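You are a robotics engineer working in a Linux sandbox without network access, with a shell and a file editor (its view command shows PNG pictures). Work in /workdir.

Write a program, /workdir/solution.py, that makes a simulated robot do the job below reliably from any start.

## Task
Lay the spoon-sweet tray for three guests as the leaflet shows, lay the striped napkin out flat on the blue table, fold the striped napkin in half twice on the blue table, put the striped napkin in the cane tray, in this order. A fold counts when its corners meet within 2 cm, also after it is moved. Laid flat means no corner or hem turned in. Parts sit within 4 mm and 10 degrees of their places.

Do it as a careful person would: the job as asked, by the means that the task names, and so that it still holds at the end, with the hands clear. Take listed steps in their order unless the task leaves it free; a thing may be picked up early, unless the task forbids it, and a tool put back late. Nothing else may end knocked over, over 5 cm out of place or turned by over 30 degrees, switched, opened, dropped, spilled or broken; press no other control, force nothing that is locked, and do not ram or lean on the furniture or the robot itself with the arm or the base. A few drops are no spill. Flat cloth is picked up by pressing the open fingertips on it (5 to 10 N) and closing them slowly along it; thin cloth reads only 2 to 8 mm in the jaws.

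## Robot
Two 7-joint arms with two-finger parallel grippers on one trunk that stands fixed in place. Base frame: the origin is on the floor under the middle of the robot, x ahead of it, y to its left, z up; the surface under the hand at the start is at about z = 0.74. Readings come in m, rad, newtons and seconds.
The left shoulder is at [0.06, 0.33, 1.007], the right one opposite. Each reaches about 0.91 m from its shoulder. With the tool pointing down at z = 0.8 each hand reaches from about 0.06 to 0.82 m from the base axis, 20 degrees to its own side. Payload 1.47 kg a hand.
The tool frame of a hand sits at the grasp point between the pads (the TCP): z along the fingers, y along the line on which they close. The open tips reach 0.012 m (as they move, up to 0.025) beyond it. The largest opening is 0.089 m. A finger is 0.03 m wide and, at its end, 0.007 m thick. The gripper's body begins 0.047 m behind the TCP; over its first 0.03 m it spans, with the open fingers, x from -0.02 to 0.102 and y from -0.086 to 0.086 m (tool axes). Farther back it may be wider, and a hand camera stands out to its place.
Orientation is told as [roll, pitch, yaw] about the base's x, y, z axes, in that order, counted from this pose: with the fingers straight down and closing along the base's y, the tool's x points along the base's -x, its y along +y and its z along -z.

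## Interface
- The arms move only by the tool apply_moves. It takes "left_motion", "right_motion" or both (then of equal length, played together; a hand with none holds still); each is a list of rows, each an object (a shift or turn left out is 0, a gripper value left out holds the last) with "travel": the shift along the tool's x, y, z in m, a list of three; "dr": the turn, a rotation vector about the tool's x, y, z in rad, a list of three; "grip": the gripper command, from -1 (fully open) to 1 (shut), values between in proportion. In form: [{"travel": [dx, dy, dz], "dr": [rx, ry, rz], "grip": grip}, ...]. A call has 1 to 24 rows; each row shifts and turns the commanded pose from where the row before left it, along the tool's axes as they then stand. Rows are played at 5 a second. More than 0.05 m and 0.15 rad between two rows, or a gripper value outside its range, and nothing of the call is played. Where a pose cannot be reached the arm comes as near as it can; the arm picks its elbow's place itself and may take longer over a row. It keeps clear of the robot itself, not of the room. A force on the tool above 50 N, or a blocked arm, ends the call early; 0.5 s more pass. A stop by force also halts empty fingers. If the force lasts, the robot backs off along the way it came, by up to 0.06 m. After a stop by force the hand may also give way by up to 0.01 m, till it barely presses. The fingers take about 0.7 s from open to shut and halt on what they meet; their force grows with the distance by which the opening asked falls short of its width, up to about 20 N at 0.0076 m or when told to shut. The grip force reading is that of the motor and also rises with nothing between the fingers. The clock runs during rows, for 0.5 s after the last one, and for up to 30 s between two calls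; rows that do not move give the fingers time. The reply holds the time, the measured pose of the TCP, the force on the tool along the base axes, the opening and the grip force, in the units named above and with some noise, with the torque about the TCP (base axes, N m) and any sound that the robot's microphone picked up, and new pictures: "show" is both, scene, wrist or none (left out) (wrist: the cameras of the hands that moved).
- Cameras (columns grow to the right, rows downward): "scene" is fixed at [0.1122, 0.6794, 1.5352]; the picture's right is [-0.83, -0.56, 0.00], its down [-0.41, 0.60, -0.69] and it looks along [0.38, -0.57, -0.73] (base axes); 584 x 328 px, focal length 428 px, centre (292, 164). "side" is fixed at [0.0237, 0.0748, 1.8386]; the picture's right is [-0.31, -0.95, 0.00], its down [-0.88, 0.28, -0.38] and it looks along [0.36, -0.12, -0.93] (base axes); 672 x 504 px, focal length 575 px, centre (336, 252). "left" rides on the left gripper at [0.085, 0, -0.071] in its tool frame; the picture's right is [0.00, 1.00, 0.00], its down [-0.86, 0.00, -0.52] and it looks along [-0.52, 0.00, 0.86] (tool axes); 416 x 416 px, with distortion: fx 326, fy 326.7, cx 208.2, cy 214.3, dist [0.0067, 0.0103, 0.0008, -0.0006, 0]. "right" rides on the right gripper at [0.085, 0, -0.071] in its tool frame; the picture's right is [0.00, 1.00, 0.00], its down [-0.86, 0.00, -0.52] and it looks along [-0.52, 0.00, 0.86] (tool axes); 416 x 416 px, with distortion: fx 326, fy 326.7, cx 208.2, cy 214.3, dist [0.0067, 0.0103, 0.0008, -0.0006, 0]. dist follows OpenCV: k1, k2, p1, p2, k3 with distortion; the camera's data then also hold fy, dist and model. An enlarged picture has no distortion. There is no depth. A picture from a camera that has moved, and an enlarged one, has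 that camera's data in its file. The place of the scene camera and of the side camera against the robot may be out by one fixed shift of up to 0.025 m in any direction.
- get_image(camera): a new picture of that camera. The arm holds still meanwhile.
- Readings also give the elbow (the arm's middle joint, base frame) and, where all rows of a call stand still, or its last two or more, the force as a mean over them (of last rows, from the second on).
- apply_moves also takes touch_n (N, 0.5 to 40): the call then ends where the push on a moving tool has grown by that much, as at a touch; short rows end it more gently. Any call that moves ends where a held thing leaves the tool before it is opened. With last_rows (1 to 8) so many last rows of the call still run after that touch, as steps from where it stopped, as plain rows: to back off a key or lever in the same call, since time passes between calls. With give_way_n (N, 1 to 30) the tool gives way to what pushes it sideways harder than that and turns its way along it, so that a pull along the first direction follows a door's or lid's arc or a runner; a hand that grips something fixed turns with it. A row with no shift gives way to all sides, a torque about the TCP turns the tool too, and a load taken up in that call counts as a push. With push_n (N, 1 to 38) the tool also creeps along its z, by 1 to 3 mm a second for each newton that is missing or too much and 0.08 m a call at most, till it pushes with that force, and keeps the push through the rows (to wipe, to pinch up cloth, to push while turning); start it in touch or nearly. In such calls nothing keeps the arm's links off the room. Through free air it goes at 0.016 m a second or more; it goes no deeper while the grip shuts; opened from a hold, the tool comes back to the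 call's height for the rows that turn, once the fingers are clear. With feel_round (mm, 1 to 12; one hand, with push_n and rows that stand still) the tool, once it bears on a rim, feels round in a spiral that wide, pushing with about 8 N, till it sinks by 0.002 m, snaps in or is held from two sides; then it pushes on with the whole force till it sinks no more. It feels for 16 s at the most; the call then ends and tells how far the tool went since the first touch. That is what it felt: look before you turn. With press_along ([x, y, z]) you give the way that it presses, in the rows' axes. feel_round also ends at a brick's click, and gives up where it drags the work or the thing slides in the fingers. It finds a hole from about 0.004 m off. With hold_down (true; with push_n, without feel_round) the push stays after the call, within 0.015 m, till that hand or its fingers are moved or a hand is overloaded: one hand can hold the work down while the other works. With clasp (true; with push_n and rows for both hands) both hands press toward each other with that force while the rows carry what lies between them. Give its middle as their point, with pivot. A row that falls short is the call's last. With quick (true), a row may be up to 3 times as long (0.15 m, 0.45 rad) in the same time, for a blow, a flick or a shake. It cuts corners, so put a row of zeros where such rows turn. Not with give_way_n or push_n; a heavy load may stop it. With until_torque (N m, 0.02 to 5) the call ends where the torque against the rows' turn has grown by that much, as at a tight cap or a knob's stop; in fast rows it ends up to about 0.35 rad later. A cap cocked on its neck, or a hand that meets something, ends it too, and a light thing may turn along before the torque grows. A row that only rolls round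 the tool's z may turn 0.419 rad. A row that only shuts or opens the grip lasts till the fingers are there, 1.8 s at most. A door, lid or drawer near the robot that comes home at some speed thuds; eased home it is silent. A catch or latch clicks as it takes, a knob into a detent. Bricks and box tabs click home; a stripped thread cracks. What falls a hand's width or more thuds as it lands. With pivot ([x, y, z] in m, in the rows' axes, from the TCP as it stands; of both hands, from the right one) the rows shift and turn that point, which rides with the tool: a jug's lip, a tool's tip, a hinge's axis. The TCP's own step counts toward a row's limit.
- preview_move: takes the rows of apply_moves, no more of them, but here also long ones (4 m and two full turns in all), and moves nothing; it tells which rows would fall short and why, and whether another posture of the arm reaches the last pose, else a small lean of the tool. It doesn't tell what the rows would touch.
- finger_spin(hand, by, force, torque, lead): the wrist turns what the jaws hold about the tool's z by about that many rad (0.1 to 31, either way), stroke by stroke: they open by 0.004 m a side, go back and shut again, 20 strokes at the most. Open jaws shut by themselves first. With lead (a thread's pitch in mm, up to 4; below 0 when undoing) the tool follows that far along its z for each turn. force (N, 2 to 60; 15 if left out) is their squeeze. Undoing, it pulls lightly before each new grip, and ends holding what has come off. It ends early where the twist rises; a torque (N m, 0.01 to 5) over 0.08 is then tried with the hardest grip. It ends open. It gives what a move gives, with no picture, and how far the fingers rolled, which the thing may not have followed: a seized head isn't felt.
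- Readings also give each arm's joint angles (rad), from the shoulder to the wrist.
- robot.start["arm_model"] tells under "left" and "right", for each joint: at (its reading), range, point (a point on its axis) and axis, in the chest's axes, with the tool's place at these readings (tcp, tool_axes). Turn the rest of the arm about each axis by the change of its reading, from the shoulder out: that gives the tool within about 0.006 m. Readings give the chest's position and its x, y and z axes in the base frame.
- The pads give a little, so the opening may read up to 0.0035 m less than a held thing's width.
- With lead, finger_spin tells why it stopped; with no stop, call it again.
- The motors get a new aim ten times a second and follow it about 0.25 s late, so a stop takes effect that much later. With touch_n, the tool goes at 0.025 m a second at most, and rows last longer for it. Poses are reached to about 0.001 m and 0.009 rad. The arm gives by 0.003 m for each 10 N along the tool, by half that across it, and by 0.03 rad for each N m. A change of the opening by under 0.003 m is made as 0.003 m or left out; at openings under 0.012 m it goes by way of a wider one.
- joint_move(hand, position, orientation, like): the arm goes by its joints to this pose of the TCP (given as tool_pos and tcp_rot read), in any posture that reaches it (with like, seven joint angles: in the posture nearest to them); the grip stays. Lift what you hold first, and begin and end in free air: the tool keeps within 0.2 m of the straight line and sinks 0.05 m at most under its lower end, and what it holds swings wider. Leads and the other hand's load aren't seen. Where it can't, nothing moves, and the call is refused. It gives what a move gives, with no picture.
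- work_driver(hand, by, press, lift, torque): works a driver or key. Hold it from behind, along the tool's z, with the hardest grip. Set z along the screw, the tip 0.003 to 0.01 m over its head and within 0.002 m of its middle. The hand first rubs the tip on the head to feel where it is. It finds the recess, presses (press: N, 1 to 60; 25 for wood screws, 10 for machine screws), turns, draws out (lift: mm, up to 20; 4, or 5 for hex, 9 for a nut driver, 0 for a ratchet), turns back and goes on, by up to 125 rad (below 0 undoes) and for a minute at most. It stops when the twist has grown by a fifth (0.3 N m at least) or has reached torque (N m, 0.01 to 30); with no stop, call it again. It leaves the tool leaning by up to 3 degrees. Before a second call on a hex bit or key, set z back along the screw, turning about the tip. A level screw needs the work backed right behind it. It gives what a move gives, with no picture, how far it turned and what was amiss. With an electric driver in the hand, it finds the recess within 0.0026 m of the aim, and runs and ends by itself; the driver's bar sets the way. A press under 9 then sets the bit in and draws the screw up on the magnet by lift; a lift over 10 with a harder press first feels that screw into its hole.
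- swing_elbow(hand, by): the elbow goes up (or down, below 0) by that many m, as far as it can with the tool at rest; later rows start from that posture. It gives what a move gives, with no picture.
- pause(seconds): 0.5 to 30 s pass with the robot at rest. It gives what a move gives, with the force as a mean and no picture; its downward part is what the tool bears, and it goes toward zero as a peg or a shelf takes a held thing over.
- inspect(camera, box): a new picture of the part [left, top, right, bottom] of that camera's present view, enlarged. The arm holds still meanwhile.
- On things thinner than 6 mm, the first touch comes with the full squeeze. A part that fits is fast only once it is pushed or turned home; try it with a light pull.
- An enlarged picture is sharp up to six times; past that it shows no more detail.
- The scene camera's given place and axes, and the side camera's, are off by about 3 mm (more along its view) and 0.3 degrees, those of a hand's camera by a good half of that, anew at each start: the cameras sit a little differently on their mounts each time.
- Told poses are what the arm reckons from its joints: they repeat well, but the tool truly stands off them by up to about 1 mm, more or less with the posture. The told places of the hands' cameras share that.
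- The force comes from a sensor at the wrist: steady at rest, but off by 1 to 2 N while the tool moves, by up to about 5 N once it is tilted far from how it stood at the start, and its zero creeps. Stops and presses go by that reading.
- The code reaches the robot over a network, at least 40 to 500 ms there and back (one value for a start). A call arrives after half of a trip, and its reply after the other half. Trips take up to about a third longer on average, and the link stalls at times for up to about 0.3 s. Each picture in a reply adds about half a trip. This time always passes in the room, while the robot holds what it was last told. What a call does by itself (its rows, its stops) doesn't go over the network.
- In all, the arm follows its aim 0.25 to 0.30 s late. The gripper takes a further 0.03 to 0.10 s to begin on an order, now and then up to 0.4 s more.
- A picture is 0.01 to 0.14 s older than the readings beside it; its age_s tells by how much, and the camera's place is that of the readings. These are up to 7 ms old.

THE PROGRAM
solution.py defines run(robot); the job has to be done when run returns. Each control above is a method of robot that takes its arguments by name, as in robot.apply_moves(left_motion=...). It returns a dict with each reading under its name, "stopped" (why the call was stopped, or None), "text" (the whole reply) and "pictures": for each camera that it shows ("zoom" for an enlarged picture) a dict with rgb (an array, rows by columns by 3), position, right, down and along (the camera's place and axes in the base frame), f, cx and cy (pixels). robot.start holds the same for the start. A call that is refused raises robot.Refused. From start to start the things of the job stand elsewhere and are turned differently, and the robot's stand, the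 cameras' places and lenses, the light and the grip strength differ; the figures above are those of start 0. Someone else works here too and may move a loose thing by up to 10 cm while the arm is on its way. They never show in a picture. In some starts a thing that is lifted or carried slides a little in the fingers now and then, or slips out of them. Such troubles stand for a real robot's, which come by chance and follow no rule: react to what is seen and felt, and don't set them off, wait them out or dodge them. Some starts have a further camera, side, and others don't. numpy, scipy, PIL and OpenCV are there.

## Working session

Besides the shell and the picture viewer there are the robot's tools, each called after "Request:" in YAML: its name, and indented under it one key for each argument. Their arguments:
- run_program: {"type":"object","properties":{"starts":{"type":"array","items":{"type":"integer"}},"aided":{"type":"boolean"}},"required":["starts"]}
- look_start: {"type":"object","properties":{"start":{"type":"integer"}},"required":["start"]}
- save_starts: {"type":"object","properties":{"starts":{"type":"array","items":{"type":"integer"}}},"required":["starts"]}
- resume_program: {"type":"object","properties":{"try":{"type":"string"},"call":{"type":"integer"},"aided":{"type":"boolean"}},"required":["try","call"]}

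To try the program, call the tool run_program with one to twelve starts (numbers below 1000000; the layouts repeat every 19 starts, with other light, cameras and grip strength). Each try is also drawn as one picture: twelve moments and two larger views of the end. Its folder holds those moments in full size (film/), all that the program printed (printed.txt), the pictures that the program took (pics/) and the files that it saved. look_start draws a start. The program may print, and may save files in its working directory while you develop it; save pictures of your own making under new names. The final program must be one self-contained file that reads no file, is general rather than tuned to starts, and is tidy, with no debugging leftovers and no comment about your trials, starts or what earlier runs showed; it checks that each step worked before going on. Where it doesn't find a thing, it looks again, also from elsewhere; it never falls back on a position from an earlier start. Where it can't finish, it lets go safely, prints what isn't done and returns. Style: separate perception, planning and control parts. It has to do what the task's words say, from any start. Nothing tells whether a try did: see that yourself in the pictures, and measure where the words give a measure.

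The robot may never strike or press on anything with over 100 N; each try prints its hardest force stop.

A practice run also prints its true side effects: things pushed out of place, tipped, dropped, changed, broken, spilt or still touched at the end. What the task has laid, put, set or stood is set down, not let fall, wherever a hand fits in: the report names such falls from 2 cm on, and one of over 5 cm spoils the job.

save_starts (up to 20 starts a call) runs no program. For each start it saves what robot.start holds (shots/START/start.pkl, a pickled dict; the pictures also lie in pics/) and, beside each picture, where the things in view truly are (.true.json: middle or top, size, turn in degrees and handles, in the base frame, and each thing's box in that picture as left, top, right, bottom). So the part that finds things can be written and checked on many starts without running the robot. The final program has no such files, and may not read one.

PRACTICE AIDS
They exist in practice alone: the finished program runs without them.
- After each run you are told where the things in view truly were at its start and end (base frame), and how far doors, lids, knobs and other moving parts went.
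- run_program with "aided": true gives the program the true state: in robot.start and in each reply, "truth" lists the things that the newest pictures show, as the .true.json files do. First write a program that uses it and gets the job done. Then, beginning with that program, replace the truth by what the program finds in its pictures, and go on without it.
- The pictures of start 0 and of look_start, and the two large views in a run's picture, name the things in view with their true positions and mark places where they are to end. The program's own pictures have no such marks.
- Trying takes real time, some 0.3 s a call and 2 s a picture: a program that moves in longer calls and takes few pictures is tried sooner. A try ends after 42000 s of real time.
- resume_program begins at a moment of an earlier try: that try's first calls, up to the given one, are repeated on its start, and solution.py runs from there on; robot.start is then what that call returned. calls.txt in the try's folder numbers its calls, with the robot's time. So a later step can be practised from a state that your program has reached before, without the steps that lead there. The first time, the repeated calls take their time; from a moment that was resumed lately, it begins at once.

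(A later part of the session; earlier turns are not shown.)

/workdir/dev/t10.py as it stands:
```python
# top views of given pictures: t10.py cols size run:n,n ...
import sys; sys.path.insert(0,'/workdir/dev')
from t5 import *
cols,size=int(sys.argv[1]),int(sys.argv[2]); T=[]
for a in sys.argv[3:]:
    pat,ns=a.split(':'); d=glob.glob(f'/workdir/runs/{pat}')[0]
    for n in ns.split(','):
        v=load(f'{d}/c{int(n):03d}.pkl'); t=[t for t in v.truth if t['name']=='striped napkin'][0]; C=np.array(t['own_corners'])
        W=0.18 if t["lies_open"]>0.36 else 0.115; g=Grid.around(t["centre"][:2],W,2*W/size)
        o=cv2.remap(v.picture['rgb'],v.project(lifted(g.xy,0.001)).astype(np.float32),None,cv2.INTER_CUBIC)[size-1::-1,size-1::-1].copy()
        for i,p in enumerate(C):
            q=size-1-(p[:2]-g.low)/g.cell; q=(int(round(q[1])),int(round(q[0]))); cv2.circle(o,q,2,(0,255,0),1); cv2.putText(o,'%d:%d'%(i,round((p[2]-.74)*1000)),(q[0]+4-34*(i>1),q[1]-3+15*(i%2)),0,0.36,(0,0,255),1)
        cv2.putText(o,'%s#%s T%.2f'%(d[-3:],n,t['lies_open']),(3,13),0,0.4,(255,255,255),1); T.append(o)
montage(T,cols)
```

```bash
cd /workdir; export OMP_NUM_THREADS=1; python3 dev/cl.py '036*' | cut -c1-1500; cat dev/debug.py | head -120
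```

```text
220 | #51 37 tug 4.2 | #65 46 1.9/7.6 | #83 85 1.9/2.7 | #102 90d4 1.9/1.9 | #119 89d9 1.9/3.0 | #138 91d3 1.9/6.1 | #158 89d10 1.9/3.0 | #177 92d4 1.9/3.0 | #196 92d3 1.9/3.0 | #215 92d3 1.9/5.3 | #237 93d3 1.9/3.0 | #256 92d3 1.9/7.6 | #273 90d6 1.9/4.9 | #295 93d3 1.9/8.0 | #312 88d7 1.9/1.9 | #331 91d6 1.9/6.5 | #351 88d7 1.9/1.9 | #371 91d7 1.9/2.7 | #388 89d6 1.9/1.9 | #407 91d10 1.9/6.5 | #427 90d6 1.9/4.9 | #449 91d6 1.9/6.1 | #471 88d7 1.9/3.0 | #488 90d6 1.9/6.8 | #510 92d9 1.9/2.7 | #527 85 1.9/6.1 | #551 86d11 1.9/6.8 | #571 90d11 1.9/10.6 | #590 89d8 1.9/3.0 | #607 88d14 1.9/10.3 | #626 86d3 1.9/7.6 | #646 89d11 1.9/9.9

221 | #52 34 tug 3.2 | #66 45 1.9/1.9 | #83 87d45 1.9/1.9 | #101 103d9 WIPE5/1.7 | #120 102d8 WIPE5/1.7 | #128 102d8 WIPE5/1 | #136 102d9 WIPE5/1.7 | #144 103d8 FOLD() 37/7:2.6/1.9 | #163 53e7[142,280]d5 L1.9/2.6 | #182 56 A1.9/1.9 | #199 95d40 1.9/1.9 | #216 105d6 WIPE5/1 | #234 105d5 FOLD() 37/7:2.6/1.9 | #254 54e4[143,281]d6 FOLD() 4/12:4.8/5.1 | #273 29E38[145,161]d23 HI L9.3 | #285 65 1.9/8.0 | #307 69 L1.9/1.9 | #324 103d15 WIPE5/1.7 | #343 102d16 WIPE5/1 | #351 102d14 WIPE10/2.6 | #359 103d11 WIPE5/1 | #367 103d11 WIPE5/1 | #375 103d11 WIPE10/2.6 | #383 103d11 FLIP 1.9/1.9 | #401 91d7 1.9/1.9 | #418 104d12 WIPE10/2.6 | #436 105d5 WIPE5/2.6 | #444 104d4 WIPE5/1 | #452 104d4 FOLD() 37/7:1.9/1.9 | #468 53e13[143,281]d10 FOLD() 4/12:2.6/1.9 | #484 28E81[142,156]d4 HI L1.9 | #497 44 1.9/2.9 | #516 49e37[142,284]d20 L2.9/6.1 | #536 49e41[134,290]d13 A3.2/2.6 | #553 49e37[139,289]d20 HI 2.6 | #566 43 I3.8/9.9 | #584 30 F1.9/3.5 | #601 44 1.9/10.9 | #618 62 7.0/1.9 | #635 96d16 1.9/1.9 | #652 103d14 WIPE5/2.6 | #671 103d13 WIPE5/2.6 | #679 103d14 WIPE5/2.6 | #687 103d14 WIPE10/1.7 | #695 103d13 WIPE10/1.7 | #703 102d11 FLIP 1.9/1.9

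222 | #51 33 tug 2.7 | #65 34 tug L3.2 | #79 34 A2.7/2.7 | #102 56 4.0/4.4 | #124 69 9.7/4.8 | #147 74 L2.1/3.6 | #169 84 tug 0.0 xmissit | #189 70 L2.3/5.3 | #211 65 A2.3/2.3 | #231 89d18 2.1/8.4 | #250 92d6 2.3/8.0 | #273 94d6 2.1/2.3 | #295 95d5 2.1/9.7 | #314 97d5 2.1/2.1 | #333 100d4 2.1/3.6 | #355 100d4 2.1/2.3 | #377 99d4 2.3/2.3 | #399 99d4 2.1/2.3 | #421 100d5 2.1/3.2 | #443 99d5 2.1/2.3 | #465 100d4 2.1/2.1 | #484 100d4 2.3/2.3 | #506 100d4 2.1/2.3 | #528 99d4 2.3/2.3 | #550 99d5 2.1/2.3 | #572 99d8 2.3/2.3 | #594 99d5 2.1/2.3 | #616 100d5 2.1/2.3 | #638 99d4 2.1/2.3 | #660 100d5 2.3/2.3 | #682 100d4 2.1/2.3 | #704 100d4 2.3/2.3 | #726 100d4 2.3/2.7 | #748 100d4 2.3/2.3 | #770 100d4 2.3/2.3

223 | #51 36 tug 2.8 | #67 42 2.4/3.6 | #88 46 L3.6/2.4 | #111 44 A4.4/6.0 | #134 43 HI 2.4 | #146 44 I1.6/8.0 | #163 79 2.0/2.4 | #183 101d11 WIPE10/1 | #202 101d9 2.4/2.0 | #222 103d10 WIPE5/1.7 | #241 103d5 WIPE5/1 | #249 103d4 WIPE5/1 | #257 103d5 FOLD() 37/7:2.4/2.4 | #275 54e15[143,282]d7 FOLD() 4/12:4.0/4.0 | #294 28E23[146,148]d6 HI L2.8 | #310 27 A3.2/7.2 | #332 40 6.8/2.4 | #352 60 2.0/4.0 | #372 100d27 WIPE5/2.6 | #390 100d27 WIPE5/1.7 | #398 100d27 WIPE10/1.7 | #406 99d27 2.0/0.0 xmissit | #424 99d26 2.4/3.6 | #444 100d27 WIPE10/1.7 | #462 100d27 WIPE5/1.7 | #470 100d27 WIPE5/1.7 | #478 100d28 WIPE10/1 | #486 101d28 WIPE10/1.7 | #494 100d28 WIPE10/2.6 | #502 100d28 WIPE10/1.7 | #511 102d28 WIPE5/1.7 | #519 102d28 WIPE5/1.7 | #527 102d28 FLIP 3.6/2.4 | #548 83 2.0/4.0 | #568 101d25 WIPE10/2.6 | #586 102d24 WIPE5/1.7 | #594 101d25 WIPE5/1 | #602 101d24 WIPE10/2.6 | #610 102d23 WIPE10/2.6 | #618 103d16 WIPE5/1.7 | #626 103d15 WIPE5/2.6 | #634 102d16 FLIP 2.0/2.0 | #653 89d14 8.4/2.4 | #673 103d16 WIPE10/1 | #690 102d16 WIPE10/1.7 | #698 102d17 WIPE10/1.7 | #706 102d16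 WIPE10/1 | #714 103d17 WIPE5/1 | #722 103d16 WIPE5/2.6 | #730 103d16 FLIP 2.4/3.6 | #751 90d11 2.4/2.0

224 | #51 33 tug 2.0 | #62 43 2.0/3.2 | #83 79 2.0/7.2 | #106 92d10 2.0/4.0 | #126 103d4 WIPE5/2.6 | #142 102d5 WIPE10/1.7 | #150 103d5 WIPE5/1 | #158 103d5 WIPE10/2.6 | #166 104d5 WIPE10/1.7 | #174 103d5 FOLD() 37/7:2.4/2.0 | #193 54e13[141,285]d4 L2.4/2.4 | #213 103d3 WIPE5/2.6 | #229 103d2 WIPE10/1 | #237 104d3 WIPE5/2.6 | #245 104d3 WIPE10/1.7 | #253 103d4 WIPE10/1 | #261 104d2 WIPE10/1.7 | #269 104d2 FOLD() 37/7:2.0/2.0 | #286 54e13[141,283]d3 FOLD() 4/12:4.4/6.0 | #304 28E36[151,152]d8 A0.8/2.4 | #330 36 tug 2.0 | #341 34 L2.0/3.2 | #361 39 A4.8/2.0 | #383 66 3.6/2.8 | #406 90d18 2.4/2.0 | #429 97d5 2.4/2.8 | #449 101d7 2.0/2.0 | #468 102d15 WIPE5/1 | #483 103d15 WIPE10/2.6 | #491 103d15 WIPE5/1 | #499 103d13 WIPE5/2.6 | #507 103d13 WIPE10/2.6 | #515 104d12 FLIP 2.4/2.0 | #536 94d10 4.4/2.8 | #556 101d11 0.0/2.0 xmissit | #573 100d11 2.0/2.0 | #590 104d10 WIPE5/2.6 | #606 104d11 WIPE5/1 | #614 104d10 WIPE10/1 | #622 105d10 WIPE5/1.7 | #630 105d10 WIPE10/1.7 | #638 105d4 WIPE5/1 | #646 105d4 FOLD() 37/7:2.0/2.0 | #663 53e9[141,283]d4 FOLD() 4/12:5.6/6.0 | #682 28E18[141,146]d4 HI L1.6 | #694 41 7.6/4.0 | #716 92d10 2.4/2.4 | #736 103d9 WIPE5/2.6 | #751 102d8 WIPE5/1 | #759 102d9 WIPE10/1 | #767 103d7 WIPE10/2.6 | #775 104d8 WIPE10/1.7

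225 | #52 34 tug 2.4 | #66 45 2.0/2.4 | #86 57 2.0/2.4 | #107 83 2.4/2.0 | #128 100d10 2.4/2.4 | #150 103d8 WIPE10/1.7 | #169 104d5 WIPE10/1 | #177 104d5 FOLD() 37/7:2.0/2.0 | #193 54e20[143,283]d6 FOLD() 4/12:4.4/3.2 | #211 31E57[152,172]d25 tug L2.8 | #225 39 2.4/2.0 | #245 54 2.0/2.0 | #267 88d27 3.6/2.0 | #287 88d24 7.2/2.0 | #304 89d32 3.6/2.0 | #324 87d18 2.4/2.4 | #344 102d10 WIPE10/1.7 | #361 103d13 WIPE5/1.7 | #373 103d15 WIPE5/2.6 | #381 102d14 FLIP 2.4/2.8 | #401 93d10 1.6/2.4 | #421 104d9 WIPE10/2.6 | #440 104d8 FOLD() 37/7:2.0/2.0 | #455 54e21[143,283]d4 FOLD() 4/12:4.0/4.8 | #473 29E39[150,155]d13 HI L4.0 | #489 40 3.6/4.4 | #509 41 L4.4/2.4 | #529 51 6.4/2.0 | #549 52 L6.0/2.4 | #569 53 A2.0/2.0 | #590 90d19 2.0/2.0 | #607 92d20 2.0/2.4

226 | #50 33 tug 2.9 | #61 30 HI L3.2 | #73 45 tug 8.5 | #84 38 tug L0.0 xmissit | #94 39 HI A2.0 | #106 69 1.6/2.0 t:short t:short | #124 77 2.0/2.0 | #143 99d10 2.0/2.0 | #160 104d7 FOLD() 37/7:2.0/2.0 | #185 53e6[140,280]d3 L2.3/3.6 t:short t:short t:short t:short | #205 48e5[135,284]d6 A2.0/3.6 | #226 92d6 5.6/2.0 t:short t:short t:short | #248 83 L2.0/2.3 | #266 103d6 FOLD() 37/7:2.0/2.0 | #290 53e4[141,282]d4 A10.0/6.0 | #312 47 HI 7.2 | #326 40 HI I2.3 | #338 33 HI F2.0 | #350 31 L6.0/3.2 | #371 34 HI A2.3 | #383 36 2.0/2.3 | #400 78 2.0/2.0 | #418 93d13 2.0/2.0 | #437 92d11 2.0/2.3 | #454 93d6 2.0/2.0 | #472 101d11 WIPE5/1 | #490 102d12 WIPE10/1 | #498 101d13 WIPE10/1 | #506 101d13 WIPE5/1.7 | #514 101d13 WIPE5/2.6 | #522 101d12 WIPE5/2.6 | #530 101d12 WIPE10/1.7 | #538 101d9 WIPE10/2.6 | #546 101d9 WIPE10/2.6 | #554 101d9 FLIP 2.0/2.0 | #571 92d9 2.0/2.0 | #589 104d11 WIPE5/2.6 | #606 104d6 WIPE5/2.6 | #614 104d6 WIPE5/1 | #622 102d8 WIPE5/1 | #630 102d6 WIPE5/1.7 | #638 102d6 FOLD() 37/7:2.0/2.0 | #653 53e13[141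,285]d5 FOLD() 4/12:1.6/2.0 | #668 32 tug L2.0 | #679 33 A5.6/7.5

227 | #51 33 tug 2.9 | #65 34 tug L2.9 | #79 33 A3.5/4.1 | #100 47 5.5/3.5 | #122 43 tug L3.2 | #136 43 HI A3.5 | #152 33 HI 3.2 | #167 33 I1.7/6.7 | #185 71 2.0/5.5 | #208 94d31 2.3/2.0 | #231 96d25 2.0/2.3 | #253 97d26 2.0/2.3 | #276 97d24 2.3/2.3 | #298 98d24 2.3/2.3 | #320 97d25 2.0/2.0 | #339 99d24 2.0/2.0 | #358 97d25 2.3/2.0 | #380 99d24 2.0/2.0 | #399 98d24 2.0/2.0 | #418 99d23 2.0/2.3 | #440 97d22 3.2/2.0 | #462 95d25 2.0/2.0 | #481 94d24 2.3/2.0 | #503 95d25 4.3/2.0 | #525 97d23 2.3/2.0 | #547 97d24 2.9/2.0 | #569 96d24 2.9/2.0 | #591 99d24 2.0/2.0 | #610 99d24 2.0/2.3 | #632 95d24 2.0/2.0 | #651 99d24 4.1/2.3 | #673 96d24 2.3/2.3 | #695 96d24 4.3/2.3

228 | #50 35 tug 3.6 | #64 44 2.5/4.5 | #84 83 2.0/8.4 | #101 88d6 2.0/7.6 | #118 89d8 2.0/1.7 | #135 86d7 2.0/4.8 | #155 90d9 2.0/4.5 | #175 89d9 2.0/2.8 | #192 89d10 2.5/8.4 | #213 86d3 2.5/3.9 | #233 90d8 2.0/2.8 | #253 91d4 2.5/4.5 | #273 91d8 2.5/2.0 | #293 91d8 3.1/4.5 | #313 90d9 2.8/4.5 | #333 91d11 2.0/3.9 | #353 90d11 2.0/8.4 | #371 87d10 2.0/8.4 | #388 88d8 2.5/3.1 | #408 90d10 2.0/8.1 | #425 87d5 2.0/6.4 | #445 82 L2.5/1.7 | #466 88d4 2.5/8.4 | #487 90d5 2.5/2.0 | #507 89d9 2.0/3.1 | #524 90d5 2.5/3.6 | #544 89d10 2.0/5.3 | #565 90d9 2.0/4.5 | #587 89d6 2.5/2.5

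229 | #52 33 tug 5.5 | #66 35 tug L5.5 | #82 31 A3.2/10.5 | #99 61 3.2/7.5 | #119 76 2.5/2.0 | #136 92d5 2.0/2.0 | #153 98d22 8.8/2.0 | #170 99d9 4.0/2.0 | #190 98d20 8.0/2.5 | #210 102d20 WIPE10/1.7 | #228 102d19 WIPE5/1.7 | #236 102d19 WIPE5/1 | #244 102d19 WIPE10/1.7 | #252 102d2 FOLD() 37/7:2.0/2.0 | #268 52e13[140,284]d6 L4.7/2.5 | #289 52e47[141,283]d4 A2.5/4.7 | #311 43 HI 2.0 | #323 34 I2.0/1.3 | #340 60 0.0/2.5 xmissit | #359 61 L7.3/2.5 | #379 83 2.0/2.0 | #396 95d11 2.0/2.5 | #416 102d5 WIPE10/1 | #433 102d6 WIPE5/2.6 | #441 102d6 WIPE10/2.6 | #449 102d6 FOLD() 37/7:2.5/3.2 | #467 52e10[140,281]d6 FOLD() 4/12:5.5/6.0 | #485 27E16[142,146]d5 HI L2.0 | #497 45 2.0/3.5 | #519 79 2.0/2.0 | #536 102d6 WIPE10/1.7 | #553 102d4 WIPE5/1 | #561 102d3 WIPE5/1 | #569 102d3 FOLD() 37/7:2.0/2.0 | #585 54e8[141,283]d4 FOLD() 4/12:2.5/2.0

230 | #52 34 tug 2.4 | #63 34 tug L2.9 | #77 34 A2.4/4.3 | #98 69 7.7/2.4 | #118 94d23 1.9/1.9 | #138 102d8 WIPE10/1 | #156 102d4 WIPE10/1 | #164 103d5 WIPE5/1.7 | #172 103d6 WIPE5/1 | #180 103d5 FOLD() 37/7:1.9/1.9 | #196 46e8[140,286]d12 L1.9/4.8 | #216 53 8.4/5.5 | #236 49 L1.9/11.3 | #253 41 A8.4/4.3 | #271 41 HI 9.1 | #283 36 I1.9/5.3 | #304 34 F6.5/6.5 | #324 52 3.6/4.1 | #344 81 1.9/9.6 | #361 88d31 6.0/2.4 | #381 93d23 9.1/3.6 | #401 90d22 1.9/1.7 | #418 89d26 2.4/1.9 | #438 90d25 2.9/1.9 | #458 92d25 2.9/2.4 | #478 90d22 2.9/2.4 | #498 95d21 2.9/3.1 | #519 91d24 4.1/1.9 | #539 95d24 2.4/3.1 | #560 93d20 2.4/1.9 | #577 93d22 7.9/3.6 | #597 92d28 1.9/1.9 | #614 92d20 2.4/3.6 | #634 91d24 2.4/2.4 | #654 91d20 4.3/2.9 | #674 94d29 1.9/2.4

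231 | #52 33 tug 4.5 | #66 46 6.7/5.1 | #88 63 1.9/1.9 | #108 100d11 WIPE10/1.7 | #126 101d10 WIPE5/1.7 | #134 101d11 WIPE10/1 | #142 101d11 WIPE5/2.6 | #150 102d7 WIPE10/1 | #158 103d8 WIPE5/1.7 | #166 102d8 WIPE5/1 | #174 102d7 WIPE10/2.6 | #182 103d7 FOLD() 37/7:1.9/1.9 | #197 54e11[143,284]d6 L2.4/3.5 | #214 52e12[138,285]d4 A6.7/1.9 | #234 100d14 6.7/1.9 | #251 96d11 1.9/1.9 | #268 104d7 WIPE5/2.6 | #287 104d7 WIPE5/2.6 | #295 103d7 WIPE5/2.6 | #303 103d7 WIPE5/1 | #311 103d6 FOLD() 37/7:1.9/3.2 | #329 53e6[143,279]d4 FOLD() 4/12:6.1/1.9 | #346 30E57[155,163]d29 tug L2.4 | #357 37 2.9/2.4 | #375 33 L3.5/0.0 xmissit | #392 35 A1.6/1.9 | #409 42 1.9/1.6 | #426 53 1.9/1.9 | #443 94d22 1.9/1.9 | #460 97d17 1.9/1.9 | #477 103d14 WIPE5/1 | #496 104d5 FOLD() 37/7:1.9/1.9 | #511 53e10[142,280]d4 L1.9/1.9 | #531 104d6 FOLD() 37/7:1.9/1.9 | #555 53e5[144,279]d6 FOLD() 4/12:1.6/1.9 | #570 30E49[157,159]d19 HI A2.4 | #583 40 2.4/6.1 | #605 43 L0.0/2.4 xmissit | #619 43 A1.9/1.9 | #637 48 HI 1.6 | #649 47 I2.4/1.9 | #667 35 F2.4/9.9 | #687 31 L1.9/3.2


# ---- debug wrapper (not in the final program)
import pickle as _pk, time as _time, builtins as _bi, traceback as _tb
_log = open('log.txt', 'w'); _T0 = _time.time()
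def note(*a):
    if a and a[0] == 'HANG':
        if OPT.get('watch'):
            r = a[1]; A = Arms(r); A.readings = r.last; m = (A.pose('left').p + A.pose('right').p) / 2 - [0, 0, 0.14]; p = _SPY[0].start0
            d = m - p['position']; u = p['cx'] + p['f'] * (d @ p['right']) / (d @ p['along']); v = p['cy'] + p['f'] * (d @ p['down']) / (d @ p['along'])
            try: r.inspect(camera='scene', box=[int(max(u - 85, 0)), int(max(v - 85, 0)), int(min(u + 85, 584)), int(min(v + 85, 328))]); note('SNAP hang', r.n)
            except Exception as e: note(e)
        return
    if a and a[0] == 'CLOTH':
        c = a[1]; t = [t for t in _SPY[0].truth or [] if t['name'] == 'striped napkin']; C = np.array(t[0]['own_corners']) if t else None
        return note('SNAP view', a[2], 'share %.2f' % c.share, 'box', np.round(2000 * np.sort(c.box().kind.half)).astype(int), 'd', round(1000 * c.flaw().depth),
                    *(['T', t[0]['lies_open'], [round(dist(C[i], C[j]) * 1000) for i, j in ((0, 1), (1, 2), (2, 3), (3, 0), (0, 2), (1, 3))], 'z', np.round((C[:, 2] - .74) * 1000).astype(int)] if t else []))
    with np.printoptions(precision=4, suppress=True, linewidth=200):
        _bi.print(*[round(x, 4) if isinstance(x, float) else x for x in a], file=_log); _log.flush()
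Pose.__repr__ = lambda s: 'P(%.4f %.4f h%.4f y%.2f l%.2f,%.2f)' % (s.p[0], s.p[1], s.p[2]-TABLE_Z, s.yaw, *s.lean)
class Spy:
    def __init__(s, robot):
        s._r = robot; s.start = robot.start; s.Refused = robot.Refused; s.n = 0; s.last = robot.start; s.truth = robot.start.get('truth'); s.tag = ''; s.start0 = robot.start.get('pictures', {}).get('scene')
    def __getattr__(s, name):
        f = getattr(s._r, name)
        def call(**kw):
            rep = f(**kw); s.n += 1
            import sys
            fr = sys._getframe(1); chain = []
            while fr and len(chain) < 9: chain.append(fr.f_code.co_name); fr = fr.f_back
            chain = [c for c in chain if c not in ('play', 'follow', 'go', 'picture', 'run', '_run', '<module>', '_run_code', '_run_module_as_main','<listcomp>','<genexpr>')][:3]
            if 'time_s' in rep:
                s.last = rep; A = Arms(s); A.readings = rep
                hs = [h for h in HANDS if h + '_motion' in kw or kw.get('hand') == h] or (list(HANDS) if name == 'pause' else [])
                ex = [l[:30]+'..'+l[-80:] if 'reach' in l else l[:75] for l in rep['text'].split('\n') if not l.startswith(('time_s','left_','right_','chest','left joints','right joints','stops so'))]
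                ex = ['touch' if 'force on the tool changed' in e else e for e in ex]
                note('  #%d t%.0f/%.0f %s' % (s.n, rep['time_s'], _time.time()-_T0, '<'.join(chain)), *['%s %r F%s w%.4f g%.0f' % (h[0].upper(), A.pose(h), str(rep[h+'_ft_force']).replace(' ',''), rep[h+'_width'], rep[h+'_grip_force']) for h in hs], *ex)
            for k, p in rep.get('pictures', {}).items():
                s.truth = rep.get('truth')
                _pk.dump(dict(p, truth=rep.get('truth'), camera=kw.get('camera'), box=kw.get('box'), readings={a: b for a, b in s.last.items() if a.startswith(('left_', 'right_', 'time'))}, chain=chain), open('c%03d.pkl' % s.n, 'wb'))
                nap = [t for t in rep.get('truth') or [] if t['name'] == 'striped napkin']
                note('  #%d pic %s %s' % (s.n, kw.get('camera'), '<'.join(chain)), *([str(nap[0]['own_corners']).replace(' ',''), nap[0]['lies_open']] if nap and s.tag == 'cloth' else []))
            return rep
        return call
_refresh = Scene.refresh
def _spy_refresh(self, view, thing, held=(), **kw):
    masked = view.without([o for o in (*self.upright(), *held) if o is not thing]); before = (thing.xy, thing.yaw)
    r = _refresh(self, view, thing, held, **kw)
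    n = _SPY[0].n; _pk.dump(dict(n=n, kind=thing.kind.name, before=before, after=(thing.xy, thing.yaw), lift=thing.lift, clear=np.packbits(masked.clear), eye=view.eye, axes=view.axes, ok=r), open('f%03d_%s.pk' % (n, thing.kind.name[-4:]), 'wb'))
    return r
Scene.refresh = _spy_refresh
_align = Scene.align_tray
def _spy_align(self, view, landmark, held):
    masked = view.without([*self.upright(), held]); b = self.tray.xy; r = _align(self, view, landmark, held); n = _SPY[0].n
    _pk.dump(dict(n=n, kind=landmark.kind.name, radius=landmark.kind.radius, before=(landmark.xy, landmark.yaw), after=(landmark.xy + self.tray.xy - b, landmark.yaw), lift=0, clear=np.packbits(masked.clear), eye=view.eye, axes=view.axes, ok=r), open('f%03d_align.pk' % n, 'wb'))
    return r
Scene.align_tray = _spy_align
_SPY = []
_run = run
def run(robot):
    try:
        _SPY.append(Spy(robot)); return _run(_SPY[0])
    except Exception:
        note(_tb.format_exc()); raise

Tip.__repr__ = lambda s: 'Tip(%.3f %.3f t%.1f l%.2f)' % (*s.xy, s.turn, s.likeness)
Line.__repr__ = lambda s: 'Line(%.3f %.3f y%.2f s%.3f h%.3f)' % (*s.middle, s.yaw, s.span, s.height)
def ticket():
    import os
    for i in range(100):
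        try: os.close(os.open('/workdir/dev/tickets/%d' % i, os.O_CREAT | os.O_EXCL)); return i
        except FileExistsError: pass
def save(name, *things):
    _pk.dump(things, open(name, 'wb'))
```

```bash
cd /workdir; export OMP_NUM_THREADS=1; cat dev/t30.py dev/t32.py dev/t33.py; python3 dev/t10.py 6 250 '036_start221:254,273,468,484' '036_start223:275,294' '036_start224:286,304,663,682' '036_start225:193,211,455,473' '036_start229:467,485' '036_start231:329,346,555,570' '036_start226:653,668'
```

```text
# per-corner flaws before/after each cloth step -> runs/X/steps.pk
import sys,re; sys.path.insert(0,'/workdir/dev')
from t5 import *
def state(d,n,S):
    v=load(f'{d}/c{n:03d}.pkl'); t=[t for t in v.truth if t['name']=='striped napkin'][0]; C=np.array(t['own_corners'])
    c=Cloth([v],Grid.around(t['centre'][:2],0.26,0.001),S); o=dict(n=n,C=C,share=c.share,T=t['lies_open'])
    if c.share>0.8:
        Fr=c.frame(); k=[int(np.linalg.norm(Fr-p[:2],axis=1).argmin()) for p in C]
        if len(set(k))==4:
            Fr=Fr[k]; o.update(F=Fr,off=1000*np.linalg.norm(Fr-C[:,:2],axis=1),z=1000*(C[:,2]-.74),sides=1000*np.linalg.norm(Fr-np.roll(Fr,-1,0),axis=1),d=1000*c.flaw().depth)
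            sp=np.vstack(np.linspace(Fr,np.roll(Fr,1,0),60)); dep=-c.grid.read(c.inside,sp); o['dc']=np.array([1000*dep[np.linalg.norm(sp-f,axis=1)<0.07].max() for f in Fr])
    return o
def steps(d):
    f=d+'/steps.pk'
    if os.path.exists(f): return pickle.load(open(f,'rb'))
    S=Scene(); S.table=Thing(Kind('t',(3,3),0,0),np.zeros(2),0); S.solids=lambda:[]
    out=[]; last=None; op={}
    for l in open(d+'/log.txt'):
        if l.startswith('SNAP view'):
            s=state(d,int(l.split()[2]),S)
            if last: out.append(dict(op,d=d,a=last,b=s))
            last=s; op=dict(kind='spread')
        elif l[:4] in ('WIPE','FLIP','TUG ','FOLD','STOW'): op['kind']=l[:4].strip().lower()
        elif l.startswith('SETBACK'): op['setback']=l
        elif l.startswith('OPT'): op['opt']=l[4:].strip()
        elif l.startswith('SPAN'): op['span']=[float(x) for x in l.split()[1:]]
        elif l.startswith('PINCH'): op['w']={x[0]:float(x[1:]) for x in l.split()[1:3] if x[0] in 'lr'}; op['style']=l[l.index('Style'):].strip() if 'Style' in l else ''
        elif ' work_jaws<pinch_up' in l or ' work_jaws<undo_pinches' in l:
            op['at' if 'jaws<pinch_up' in l else 'undo']={m[0].lower():np.array([float(x) for x in m[1:]]) for m in re.findall(r'([LR]) P\((\S+) (\S+) h(\S+) y(\S+) ',l)}
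    pickle.dump(out,open(f,'wb')); return out
def allsteps(*pats): return [s for p in pats for d in sorted(glob.glob('/workdir/runs/'+p)) for s in steps(d)]
if __name__=='__main__': print(len(allsteps(*sys.argv[1:])))
import sys; sys.path.insert(0,'/workdir/dev')
from t30 import *
def tile(d,st,up,label='',size=176,marks=(),W=0.165):
    v=load(f'{d}/c{st["n"]:03d}.pkl'); o=lifted(st['C'][:,:2].mean(0),0.001); b=np.append(up,0); a=np.array([up[1],-up[0],0]); res=2*W/size
    im=plane(v,o,a,b,W,W,res,grid=0)[:size,:size].copy(); px=lambda p:(int(((np.append(p[:2],o[2])-o)@a+W)/res),int((W-(np.append(p[:2],o[2])-o)@b)/res))
    for p in st['C']: cv2.circle(im,px(p),2,(0,255,0),-1)
    for p in marks: cv2.circle(im,px(p),4,(0,0,255),1)
    cv2.putText(im,'%s#%d %s'%(d[-3:],st['n'],label),(20,size//2),0,0.4,(0,0,160),1); return im
def up_of(s,key='undo'):
    l,r=s[key]['l'][:2],s[key]['r'][:2]; st=s['b' if key=='undo' else 'a']; u=turn2(np.pi/2)@unit(l-r); return u*np.sign(((l+r)/2-st['C'][:,:2].mean(0))@u)
if __name__=='__main__':
    A=[s for s in allsteps('034*','035*') if s['kind']=='spread' and 'setback' not in s and 'off' in s['b'] and len(s.get('undo',()))==2 and s['b']['share']>0.85 and s['b']['sides'].min()<262 and s['a']['share']<0.86]
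    print(len(A)); T=[]
    for s in A[:24]: T+=[tile(s['d'],s['a'],up_of(s,'at'),marks=s['at'].values()),tile(s['d'],s['b'],up_of(s),'%.1f/%.1f'%tuple(s['w'].values()))]
    montage(T,8)
import sys; sys.path.insert(0,'/workdir/dev')
from t32 import *
A=[s for s in allsteps(*sys.argv[1:]) if s['kind']=='fold' and 'setback' not in s and 'off' in s['a'] and 'at' in s]
T=[]
for s in A:
    a,b=s['a'],s['b']; C=b['C']; l,r=s['at']['l'][:2],s['at']['r'][:2]; u=turn2(np.pi/2)@unit(l-r); m=(l+r)/2
    side=np.sign((a['C'][:,:2]-m)@u); along=np.sign((a['C'][:,:2]-m)@(l-r)); prs=[[i for i in range(4) if along[i]==k] for k in (1,-1)]
    if any(len(p)!=2 for p in prs): continue
    o=unit(C[:,:2].mean(0)-np.array(load(f"{s['d']}/c{b['n']:03d}.pkl").truth and [t for t in load(f"{s['d']}/c{b['n']:03d}.pkl").truth if t['name']=='striped napkin'][0]['centre'][:2])); w=turn2(np.pi/2)@o
    txt=[]
    for p in prs:
        p=sorted(p,key=lambda i:C[i,2]); dd=1000*(C[p[1]]-C[p[0]]); txt.append('e%2.0f (out %+3.0f side %+3.0f up %2.0f) pre off %2.0f/%2.0f z %2.0f/%2.0f'%(np.linalg.norm(dd),dd[:2]@o,dd[:2]@w*np.sign((C[p[0],:2]-C[:,:2].mean(0))@w),dd[2],a['off'][p[0]],a['off'][p[1]],a['z'][p[0]],a['z'][p[1]]))
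    print(s['d'][-12:],a['n'],'d%2.0f T%.2f'%(a['d'],a['T']),s.get('w'),' | '.join(txt))
    T+=[tile(s['d'],a,u,marks=s['at'].values()),tile(s['d'],b,o,W=0.165)]
montage(T[:48],8)
```

View /workdir/v/a.png

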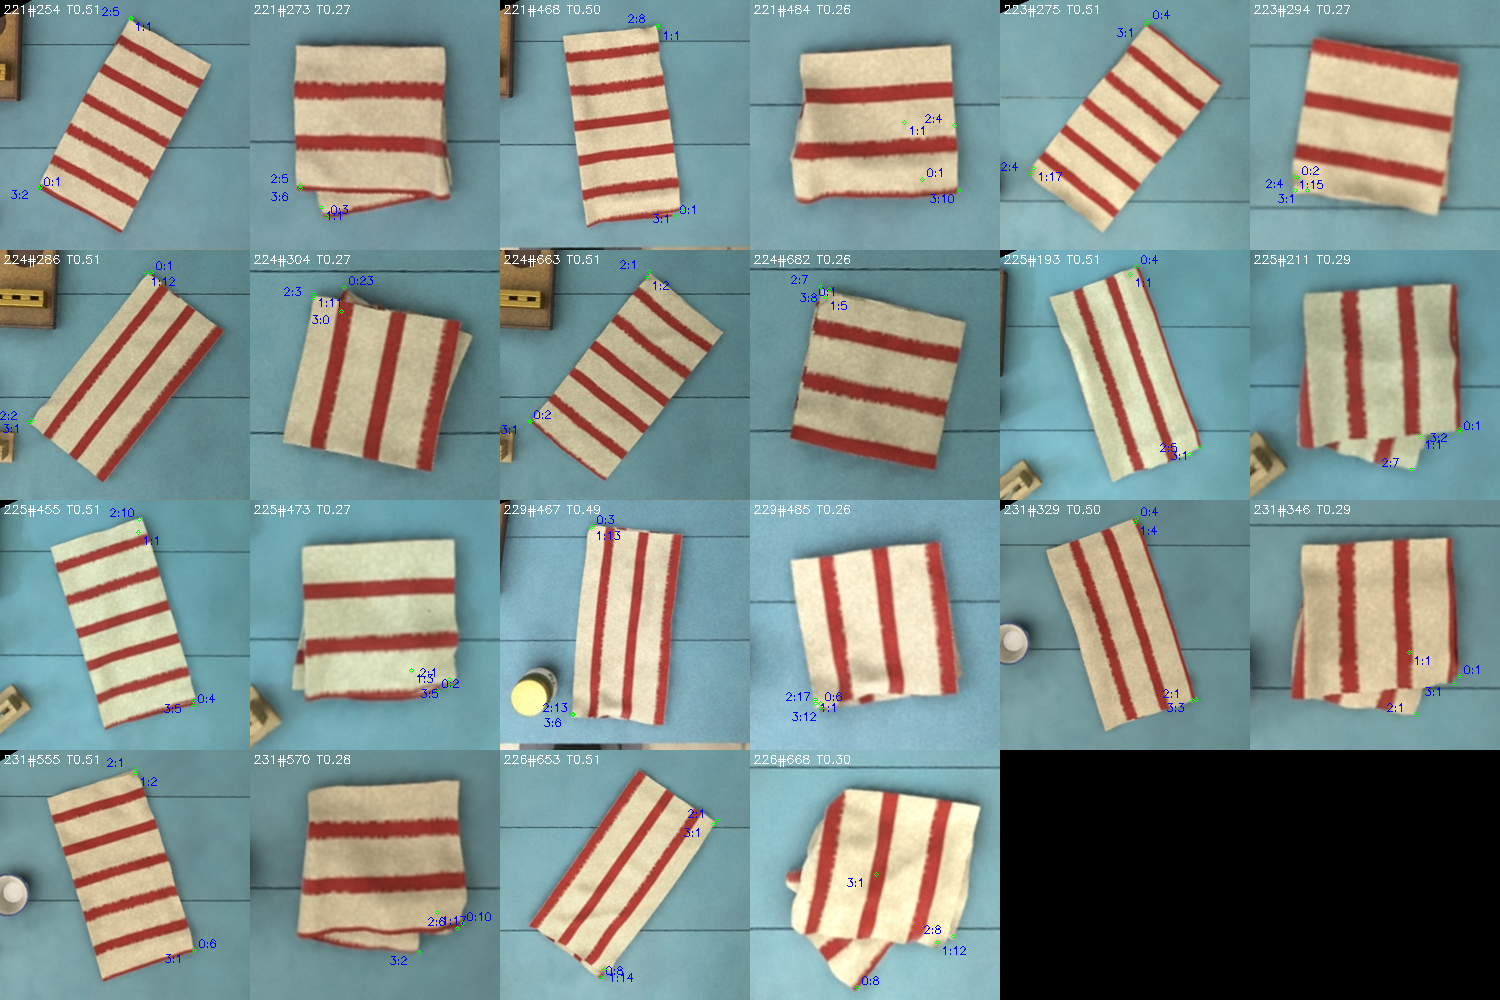

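View /workdir/start0/pics/000_side.png

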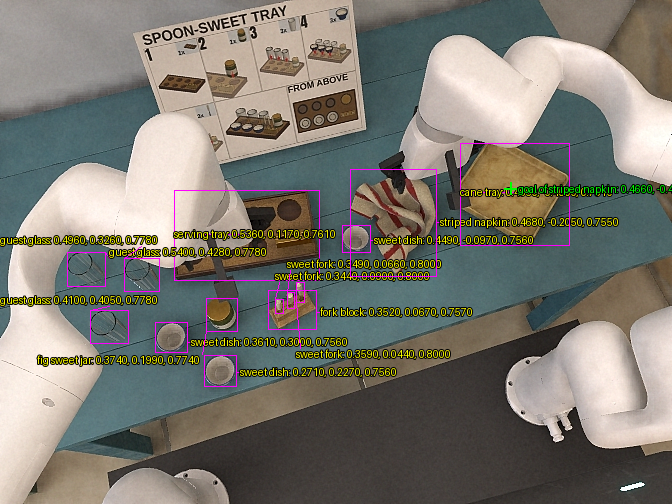

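```bash
cd /workdir; cat dev/xh.py; grep -h "^PINCH" runs/03[1-4]*/log.txt | grep -o "opening=[0-9.]*, push=[0-9]*, cover=1.0, inset=0.0," | sort | uniq -c; grep -h TORQUE runs/036_start224/log.txt | head -12; cat dev/t28.py
```

```text
import random
DEEPEST_FLAWS = (0.0115, 0.016, 0.016)
def _truth(self, tag, zoom=False):
    r = self.arms.robot; A = self.arms
    tips = np.array([A.pose(h).p + TIP_LENGTH * A.pose(h).R[:, 2] for h in HANDS])
    r.get_image(camera='right')
    t = [t for t in r.truth or [] if t['name'] == 'striped napkin']
    note('STAGE', tag, r.n, str(dict(tips=np.round(tips, 4).tolist(), C=t[0]['own_corners'] if t else None, w=[A.opening(h) for h in HANDS])))
    if zoom and r.start0:
        p = r.start0; d = tips.mean(0) - [0, 0, 0.06] - p['position']; u = p['cx'] + p['f'] * (d @ p['right']) / (d @ p['along']); v = p['cy'] + p['f'] * (d @ p['down']) / (d @ p['along'])
        try: r.inspect(camera='scene', box=[int(max(u - 55, 0)), int(max(v - 55, 0)), int(min(u + 55, 584)), int(min(v + 55, 328))]); note('SNAP hang', r.n)
        except Exception as e: note(e)
def _margin(self, carry, lines):
    P = carry.poses(lines); S = self.scene.solids()
    sw = {h: [a.mix(b, t) for a, b in zip(P[h], P[h][1:]) for t in (0.25, 0.5, 0.75, 1)] for h in HANDS}
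    return min(*(reach_margin(h, p) for h in HANDS for p in P[h]), *(clearance(sw[h], hand_points(0.0), S).min() - 0.003 for h in HANDS),
               *(arms_apart(dict(zip(HANDS, q))) - 0.003 for q in zip(*P.values())), *(2 - abs(arm_posture(h, a)[2] - arm_posture(h, b)[2]) for h in HANDS for a, b in zip(P[h], P[h][1:])))
def _edge(self, carry, L):
    T = self.scene.table; yaw = wrap(T.yaw, np.pi / 2); best = None
    if abs(wrap(carry.down[-1].yaw)) > 1.8: return None
    for back, y in itertools.product((0.05, 0.035, 0.02), (-0.1, -0.05, -0.15, 0.0, -0.2)):
        xs = np.arange(0.1, 0.5, 0.002); x = xs[np.argmax(T.gap(patch(xs, y)) < 0)]
        e = Line(np.array([x, y]), carry.down[-1].yaw + wrap(yaw - carry.down[-1].yaw), carry.down[-1].span)
        down = [e.moved(-back, L + 0.02), e.moved(-back, 0.06), e.moved(0.02, 0.04), e.moved(L + 0.005, 0.035, -0.35), e.moved(L + 0.04, 0.02, -0.35), e.moved(L + 0.04, 0.008, -0.35)]
        G = Thing(Kind('n', (0.08, e.span / 2 + 0.01), 0, 0), e.moved(0.08, 0).middle, e.yaw).corners()
        m = min(_margin(self, carry, [carry.down[0]] + down), *(s.gap(G).min() - 0.005 for s in self.scene.solids()))
        if m > 0.003: return down
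def _fold(self, cloth, folds):
    style = Style(random.choice((0.036, 0.04, 0.044)), random.choice((12, 18)) if folds else 7)
    OPT.update(dip=0.035 if folds else random.choice((0.008, 0.03)))
    carry = plan_fold(cloth, style, self.site, self.scene.table, self.scene.solids())
    if not carry:
        self.spread(cloth); raise Setback("it lies out of reach")
    note('FOLD', carry.up[0], carry.down[-1], carry.margin, OPT['dip'])
    self.pinch_up(cloth, carry)
    _truth(self, 'P')
    if not folds:
        self.trace(carry, carry.up, 0.12); _truth(self, 'H'); self.trace(carry, carry.down, 0.12); _truth(self, 'L%d' % (1000 * OPT['dip']))
        return self.release(carry)
    L, last = carry.down[0].height - 0.014, carry.down[-1]; way = -np.sign(last.tilt)
    V = {'long': carry.down, 'std': drape(last, way, L, 0.02)}
    edge = _edge(self, carry, L)
    if edge: V['edge'] = edge
    names = random.sample(list(V), len(V))[:2]
    self.trace(carry, carry.up[:1], 0.12)
    for k, name in enumerate(names):
        down = V[name]
        self.trace(carry, ([replace(V[names[0]][-1], height=L + 0.014, tilt=0.0)] if k else [replace(carry.up[0], height=L + 0.014)]) + down[:1], 0.12); _truth(self, 'H', zoom=k == 0)
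        self.trace(carry, down[1:], 0.12); _truth(self, name)
    carry.down = down
    self.release(carry)
NapkinFolder.fold = _fold
def run(robot):
    random.seed(ticket()); OPT.update(rounds=18, again=True)
    B = Bench(robot); B.survey()
    try: TrayLayer(B).lay()
    except Trouble as t: note('TROUBLE', t)
    note('TRAY DONE', robot.n); robot.tag = 'cloth'
    try: NapkinFolder(B).tidy_away()
    except Trouble as t: note('TROUBLE', t)
    for hand in HANDS: B.park(hand)
      1 opening=0.036, push=12, cover=1.0, inset=0.0,
      2 opening=0.036, push=18, cover=1.0, inset=0.0,
      7 opening=0.036, push=7, cover=1.0, inset=0.0,
      4 opening=0.04, push=12, cover=1.0, inset=0.0,
      3 opening=0.04, push=18, cover=1.0, inset=0.0,
      5 opening=0.04, push=7, cover=1.0, inset=0.0,
      2 opening=0.044, push=12, cover=1.0, inset=0.0,
      1 opening=0.044, push=20, cover=1.0, inset=0.0,
     19 opening=0.044, push=7, cover=1.0, inset=0.0,
     13 opening=0.05, push=10, cover=1.0, inset=0.0,
      7 opening=0.05, push=20, cover=1.0, inset=0.0,
      1 opening=0.05, push=28, cover=1.0, inset=0.0,
     13 opening=0.06, push=8, cover=1.0, inset=0.0,
TORQUE 0.1478 0.032 0.0356
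TORQUE0 -0.031
TORQUE 0.031 0.019 0.0233
TORQUE0 -0.0717
TORQUE 0.1551 0.012 0.0137
TORQUE0 -0.0657
TORQUE -0.0236 0.049 0.0356
TORQUE0 -0.0348
TORQUE 0.0558 0.023 0.0233
TORQUE0 -0.0509
TORQUE 0.1464 0.035 0.0356
TORQUE0 -0.0285
# fold stages: corners relative to the held line: (along the line from its middle, ahead, down) in mm
import sys,re,glob,ast,numpy as np
F=int(sys.argv[2])
for d in sorted(glob.glob('/workdir/runs/'+sys.argv[1])):
    on=False; C0=None
    for l in open(d+'/log.txt'):
        m=re.match(r'  #\d+ pic right look<view.*?(\[\[.*\]\])',l)
        if m:
            C0=np.array(ast.literal_eval(m[1]))
            if on:
                D=sorted(np.linalg.norm(a-b) for i,a in enumerate(C0) for b in C0[:i]); print('    R', 'E%.0f'%(1000*D[-1]) if F==2 else 'e%.0f %.0f'%(1000*D[0],1000*D[1]), l.split()[0]); on=False
        if l.startswith('FOLD'):
            on=(float(re.search(r' s([\d.]+)',l)[1])<0.2)==(F==2); pre=C0
        if on and l.startswith('PINCH'): print(d[-3:],re.search(r'opening=([\d.]+), push=(\d+)',l).groups(),*l.split()[1:3])
        if on and l.startswith('STAGE'):
            w=l.split(None,3); x=ast.literal_eval(w[3])
            if x['C'] is None: continue
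            T=np.array(x['tips']); C=np.array(x['C']); a=(T[0]-T[1])[:2]; s=np.linalg.norm(a); a/=s; b=np.array([a[1],-a[0]]); mid=T.mean(0)
            rel=lambda C:np.c_[(C[:,:2]-mid[:2])@a,(C[:,:2]-mid[:2])@b,mid[2]-C[:,2]]*1000
            if w[1]=='P':
                R0=rel(pre); order=np.lexsort((R0[:,0]*(F==1)+R0[:,2]*(F==2),R0[:,1]>0)); print('    0 s%.0f'%(s*1000),*['%4.0f %4.0f    |'%tuple(r[:2]) for r in R0[order]])
            R=rel(C)[order]; D=sorted(np.linalg.norm(p-q) for i,p in enumerate(C) for q in C[:i])
            print('%5s     '%w[1],*['%4.0f %4.0f %3.0f|'%tuple(r) for r in R],('E%.0f'%(1000*D[-1]) if F==2 else 'e%.0f %.0f'%(1000*D[0],1000*D[1])) if w[1]!='P' else '')
```

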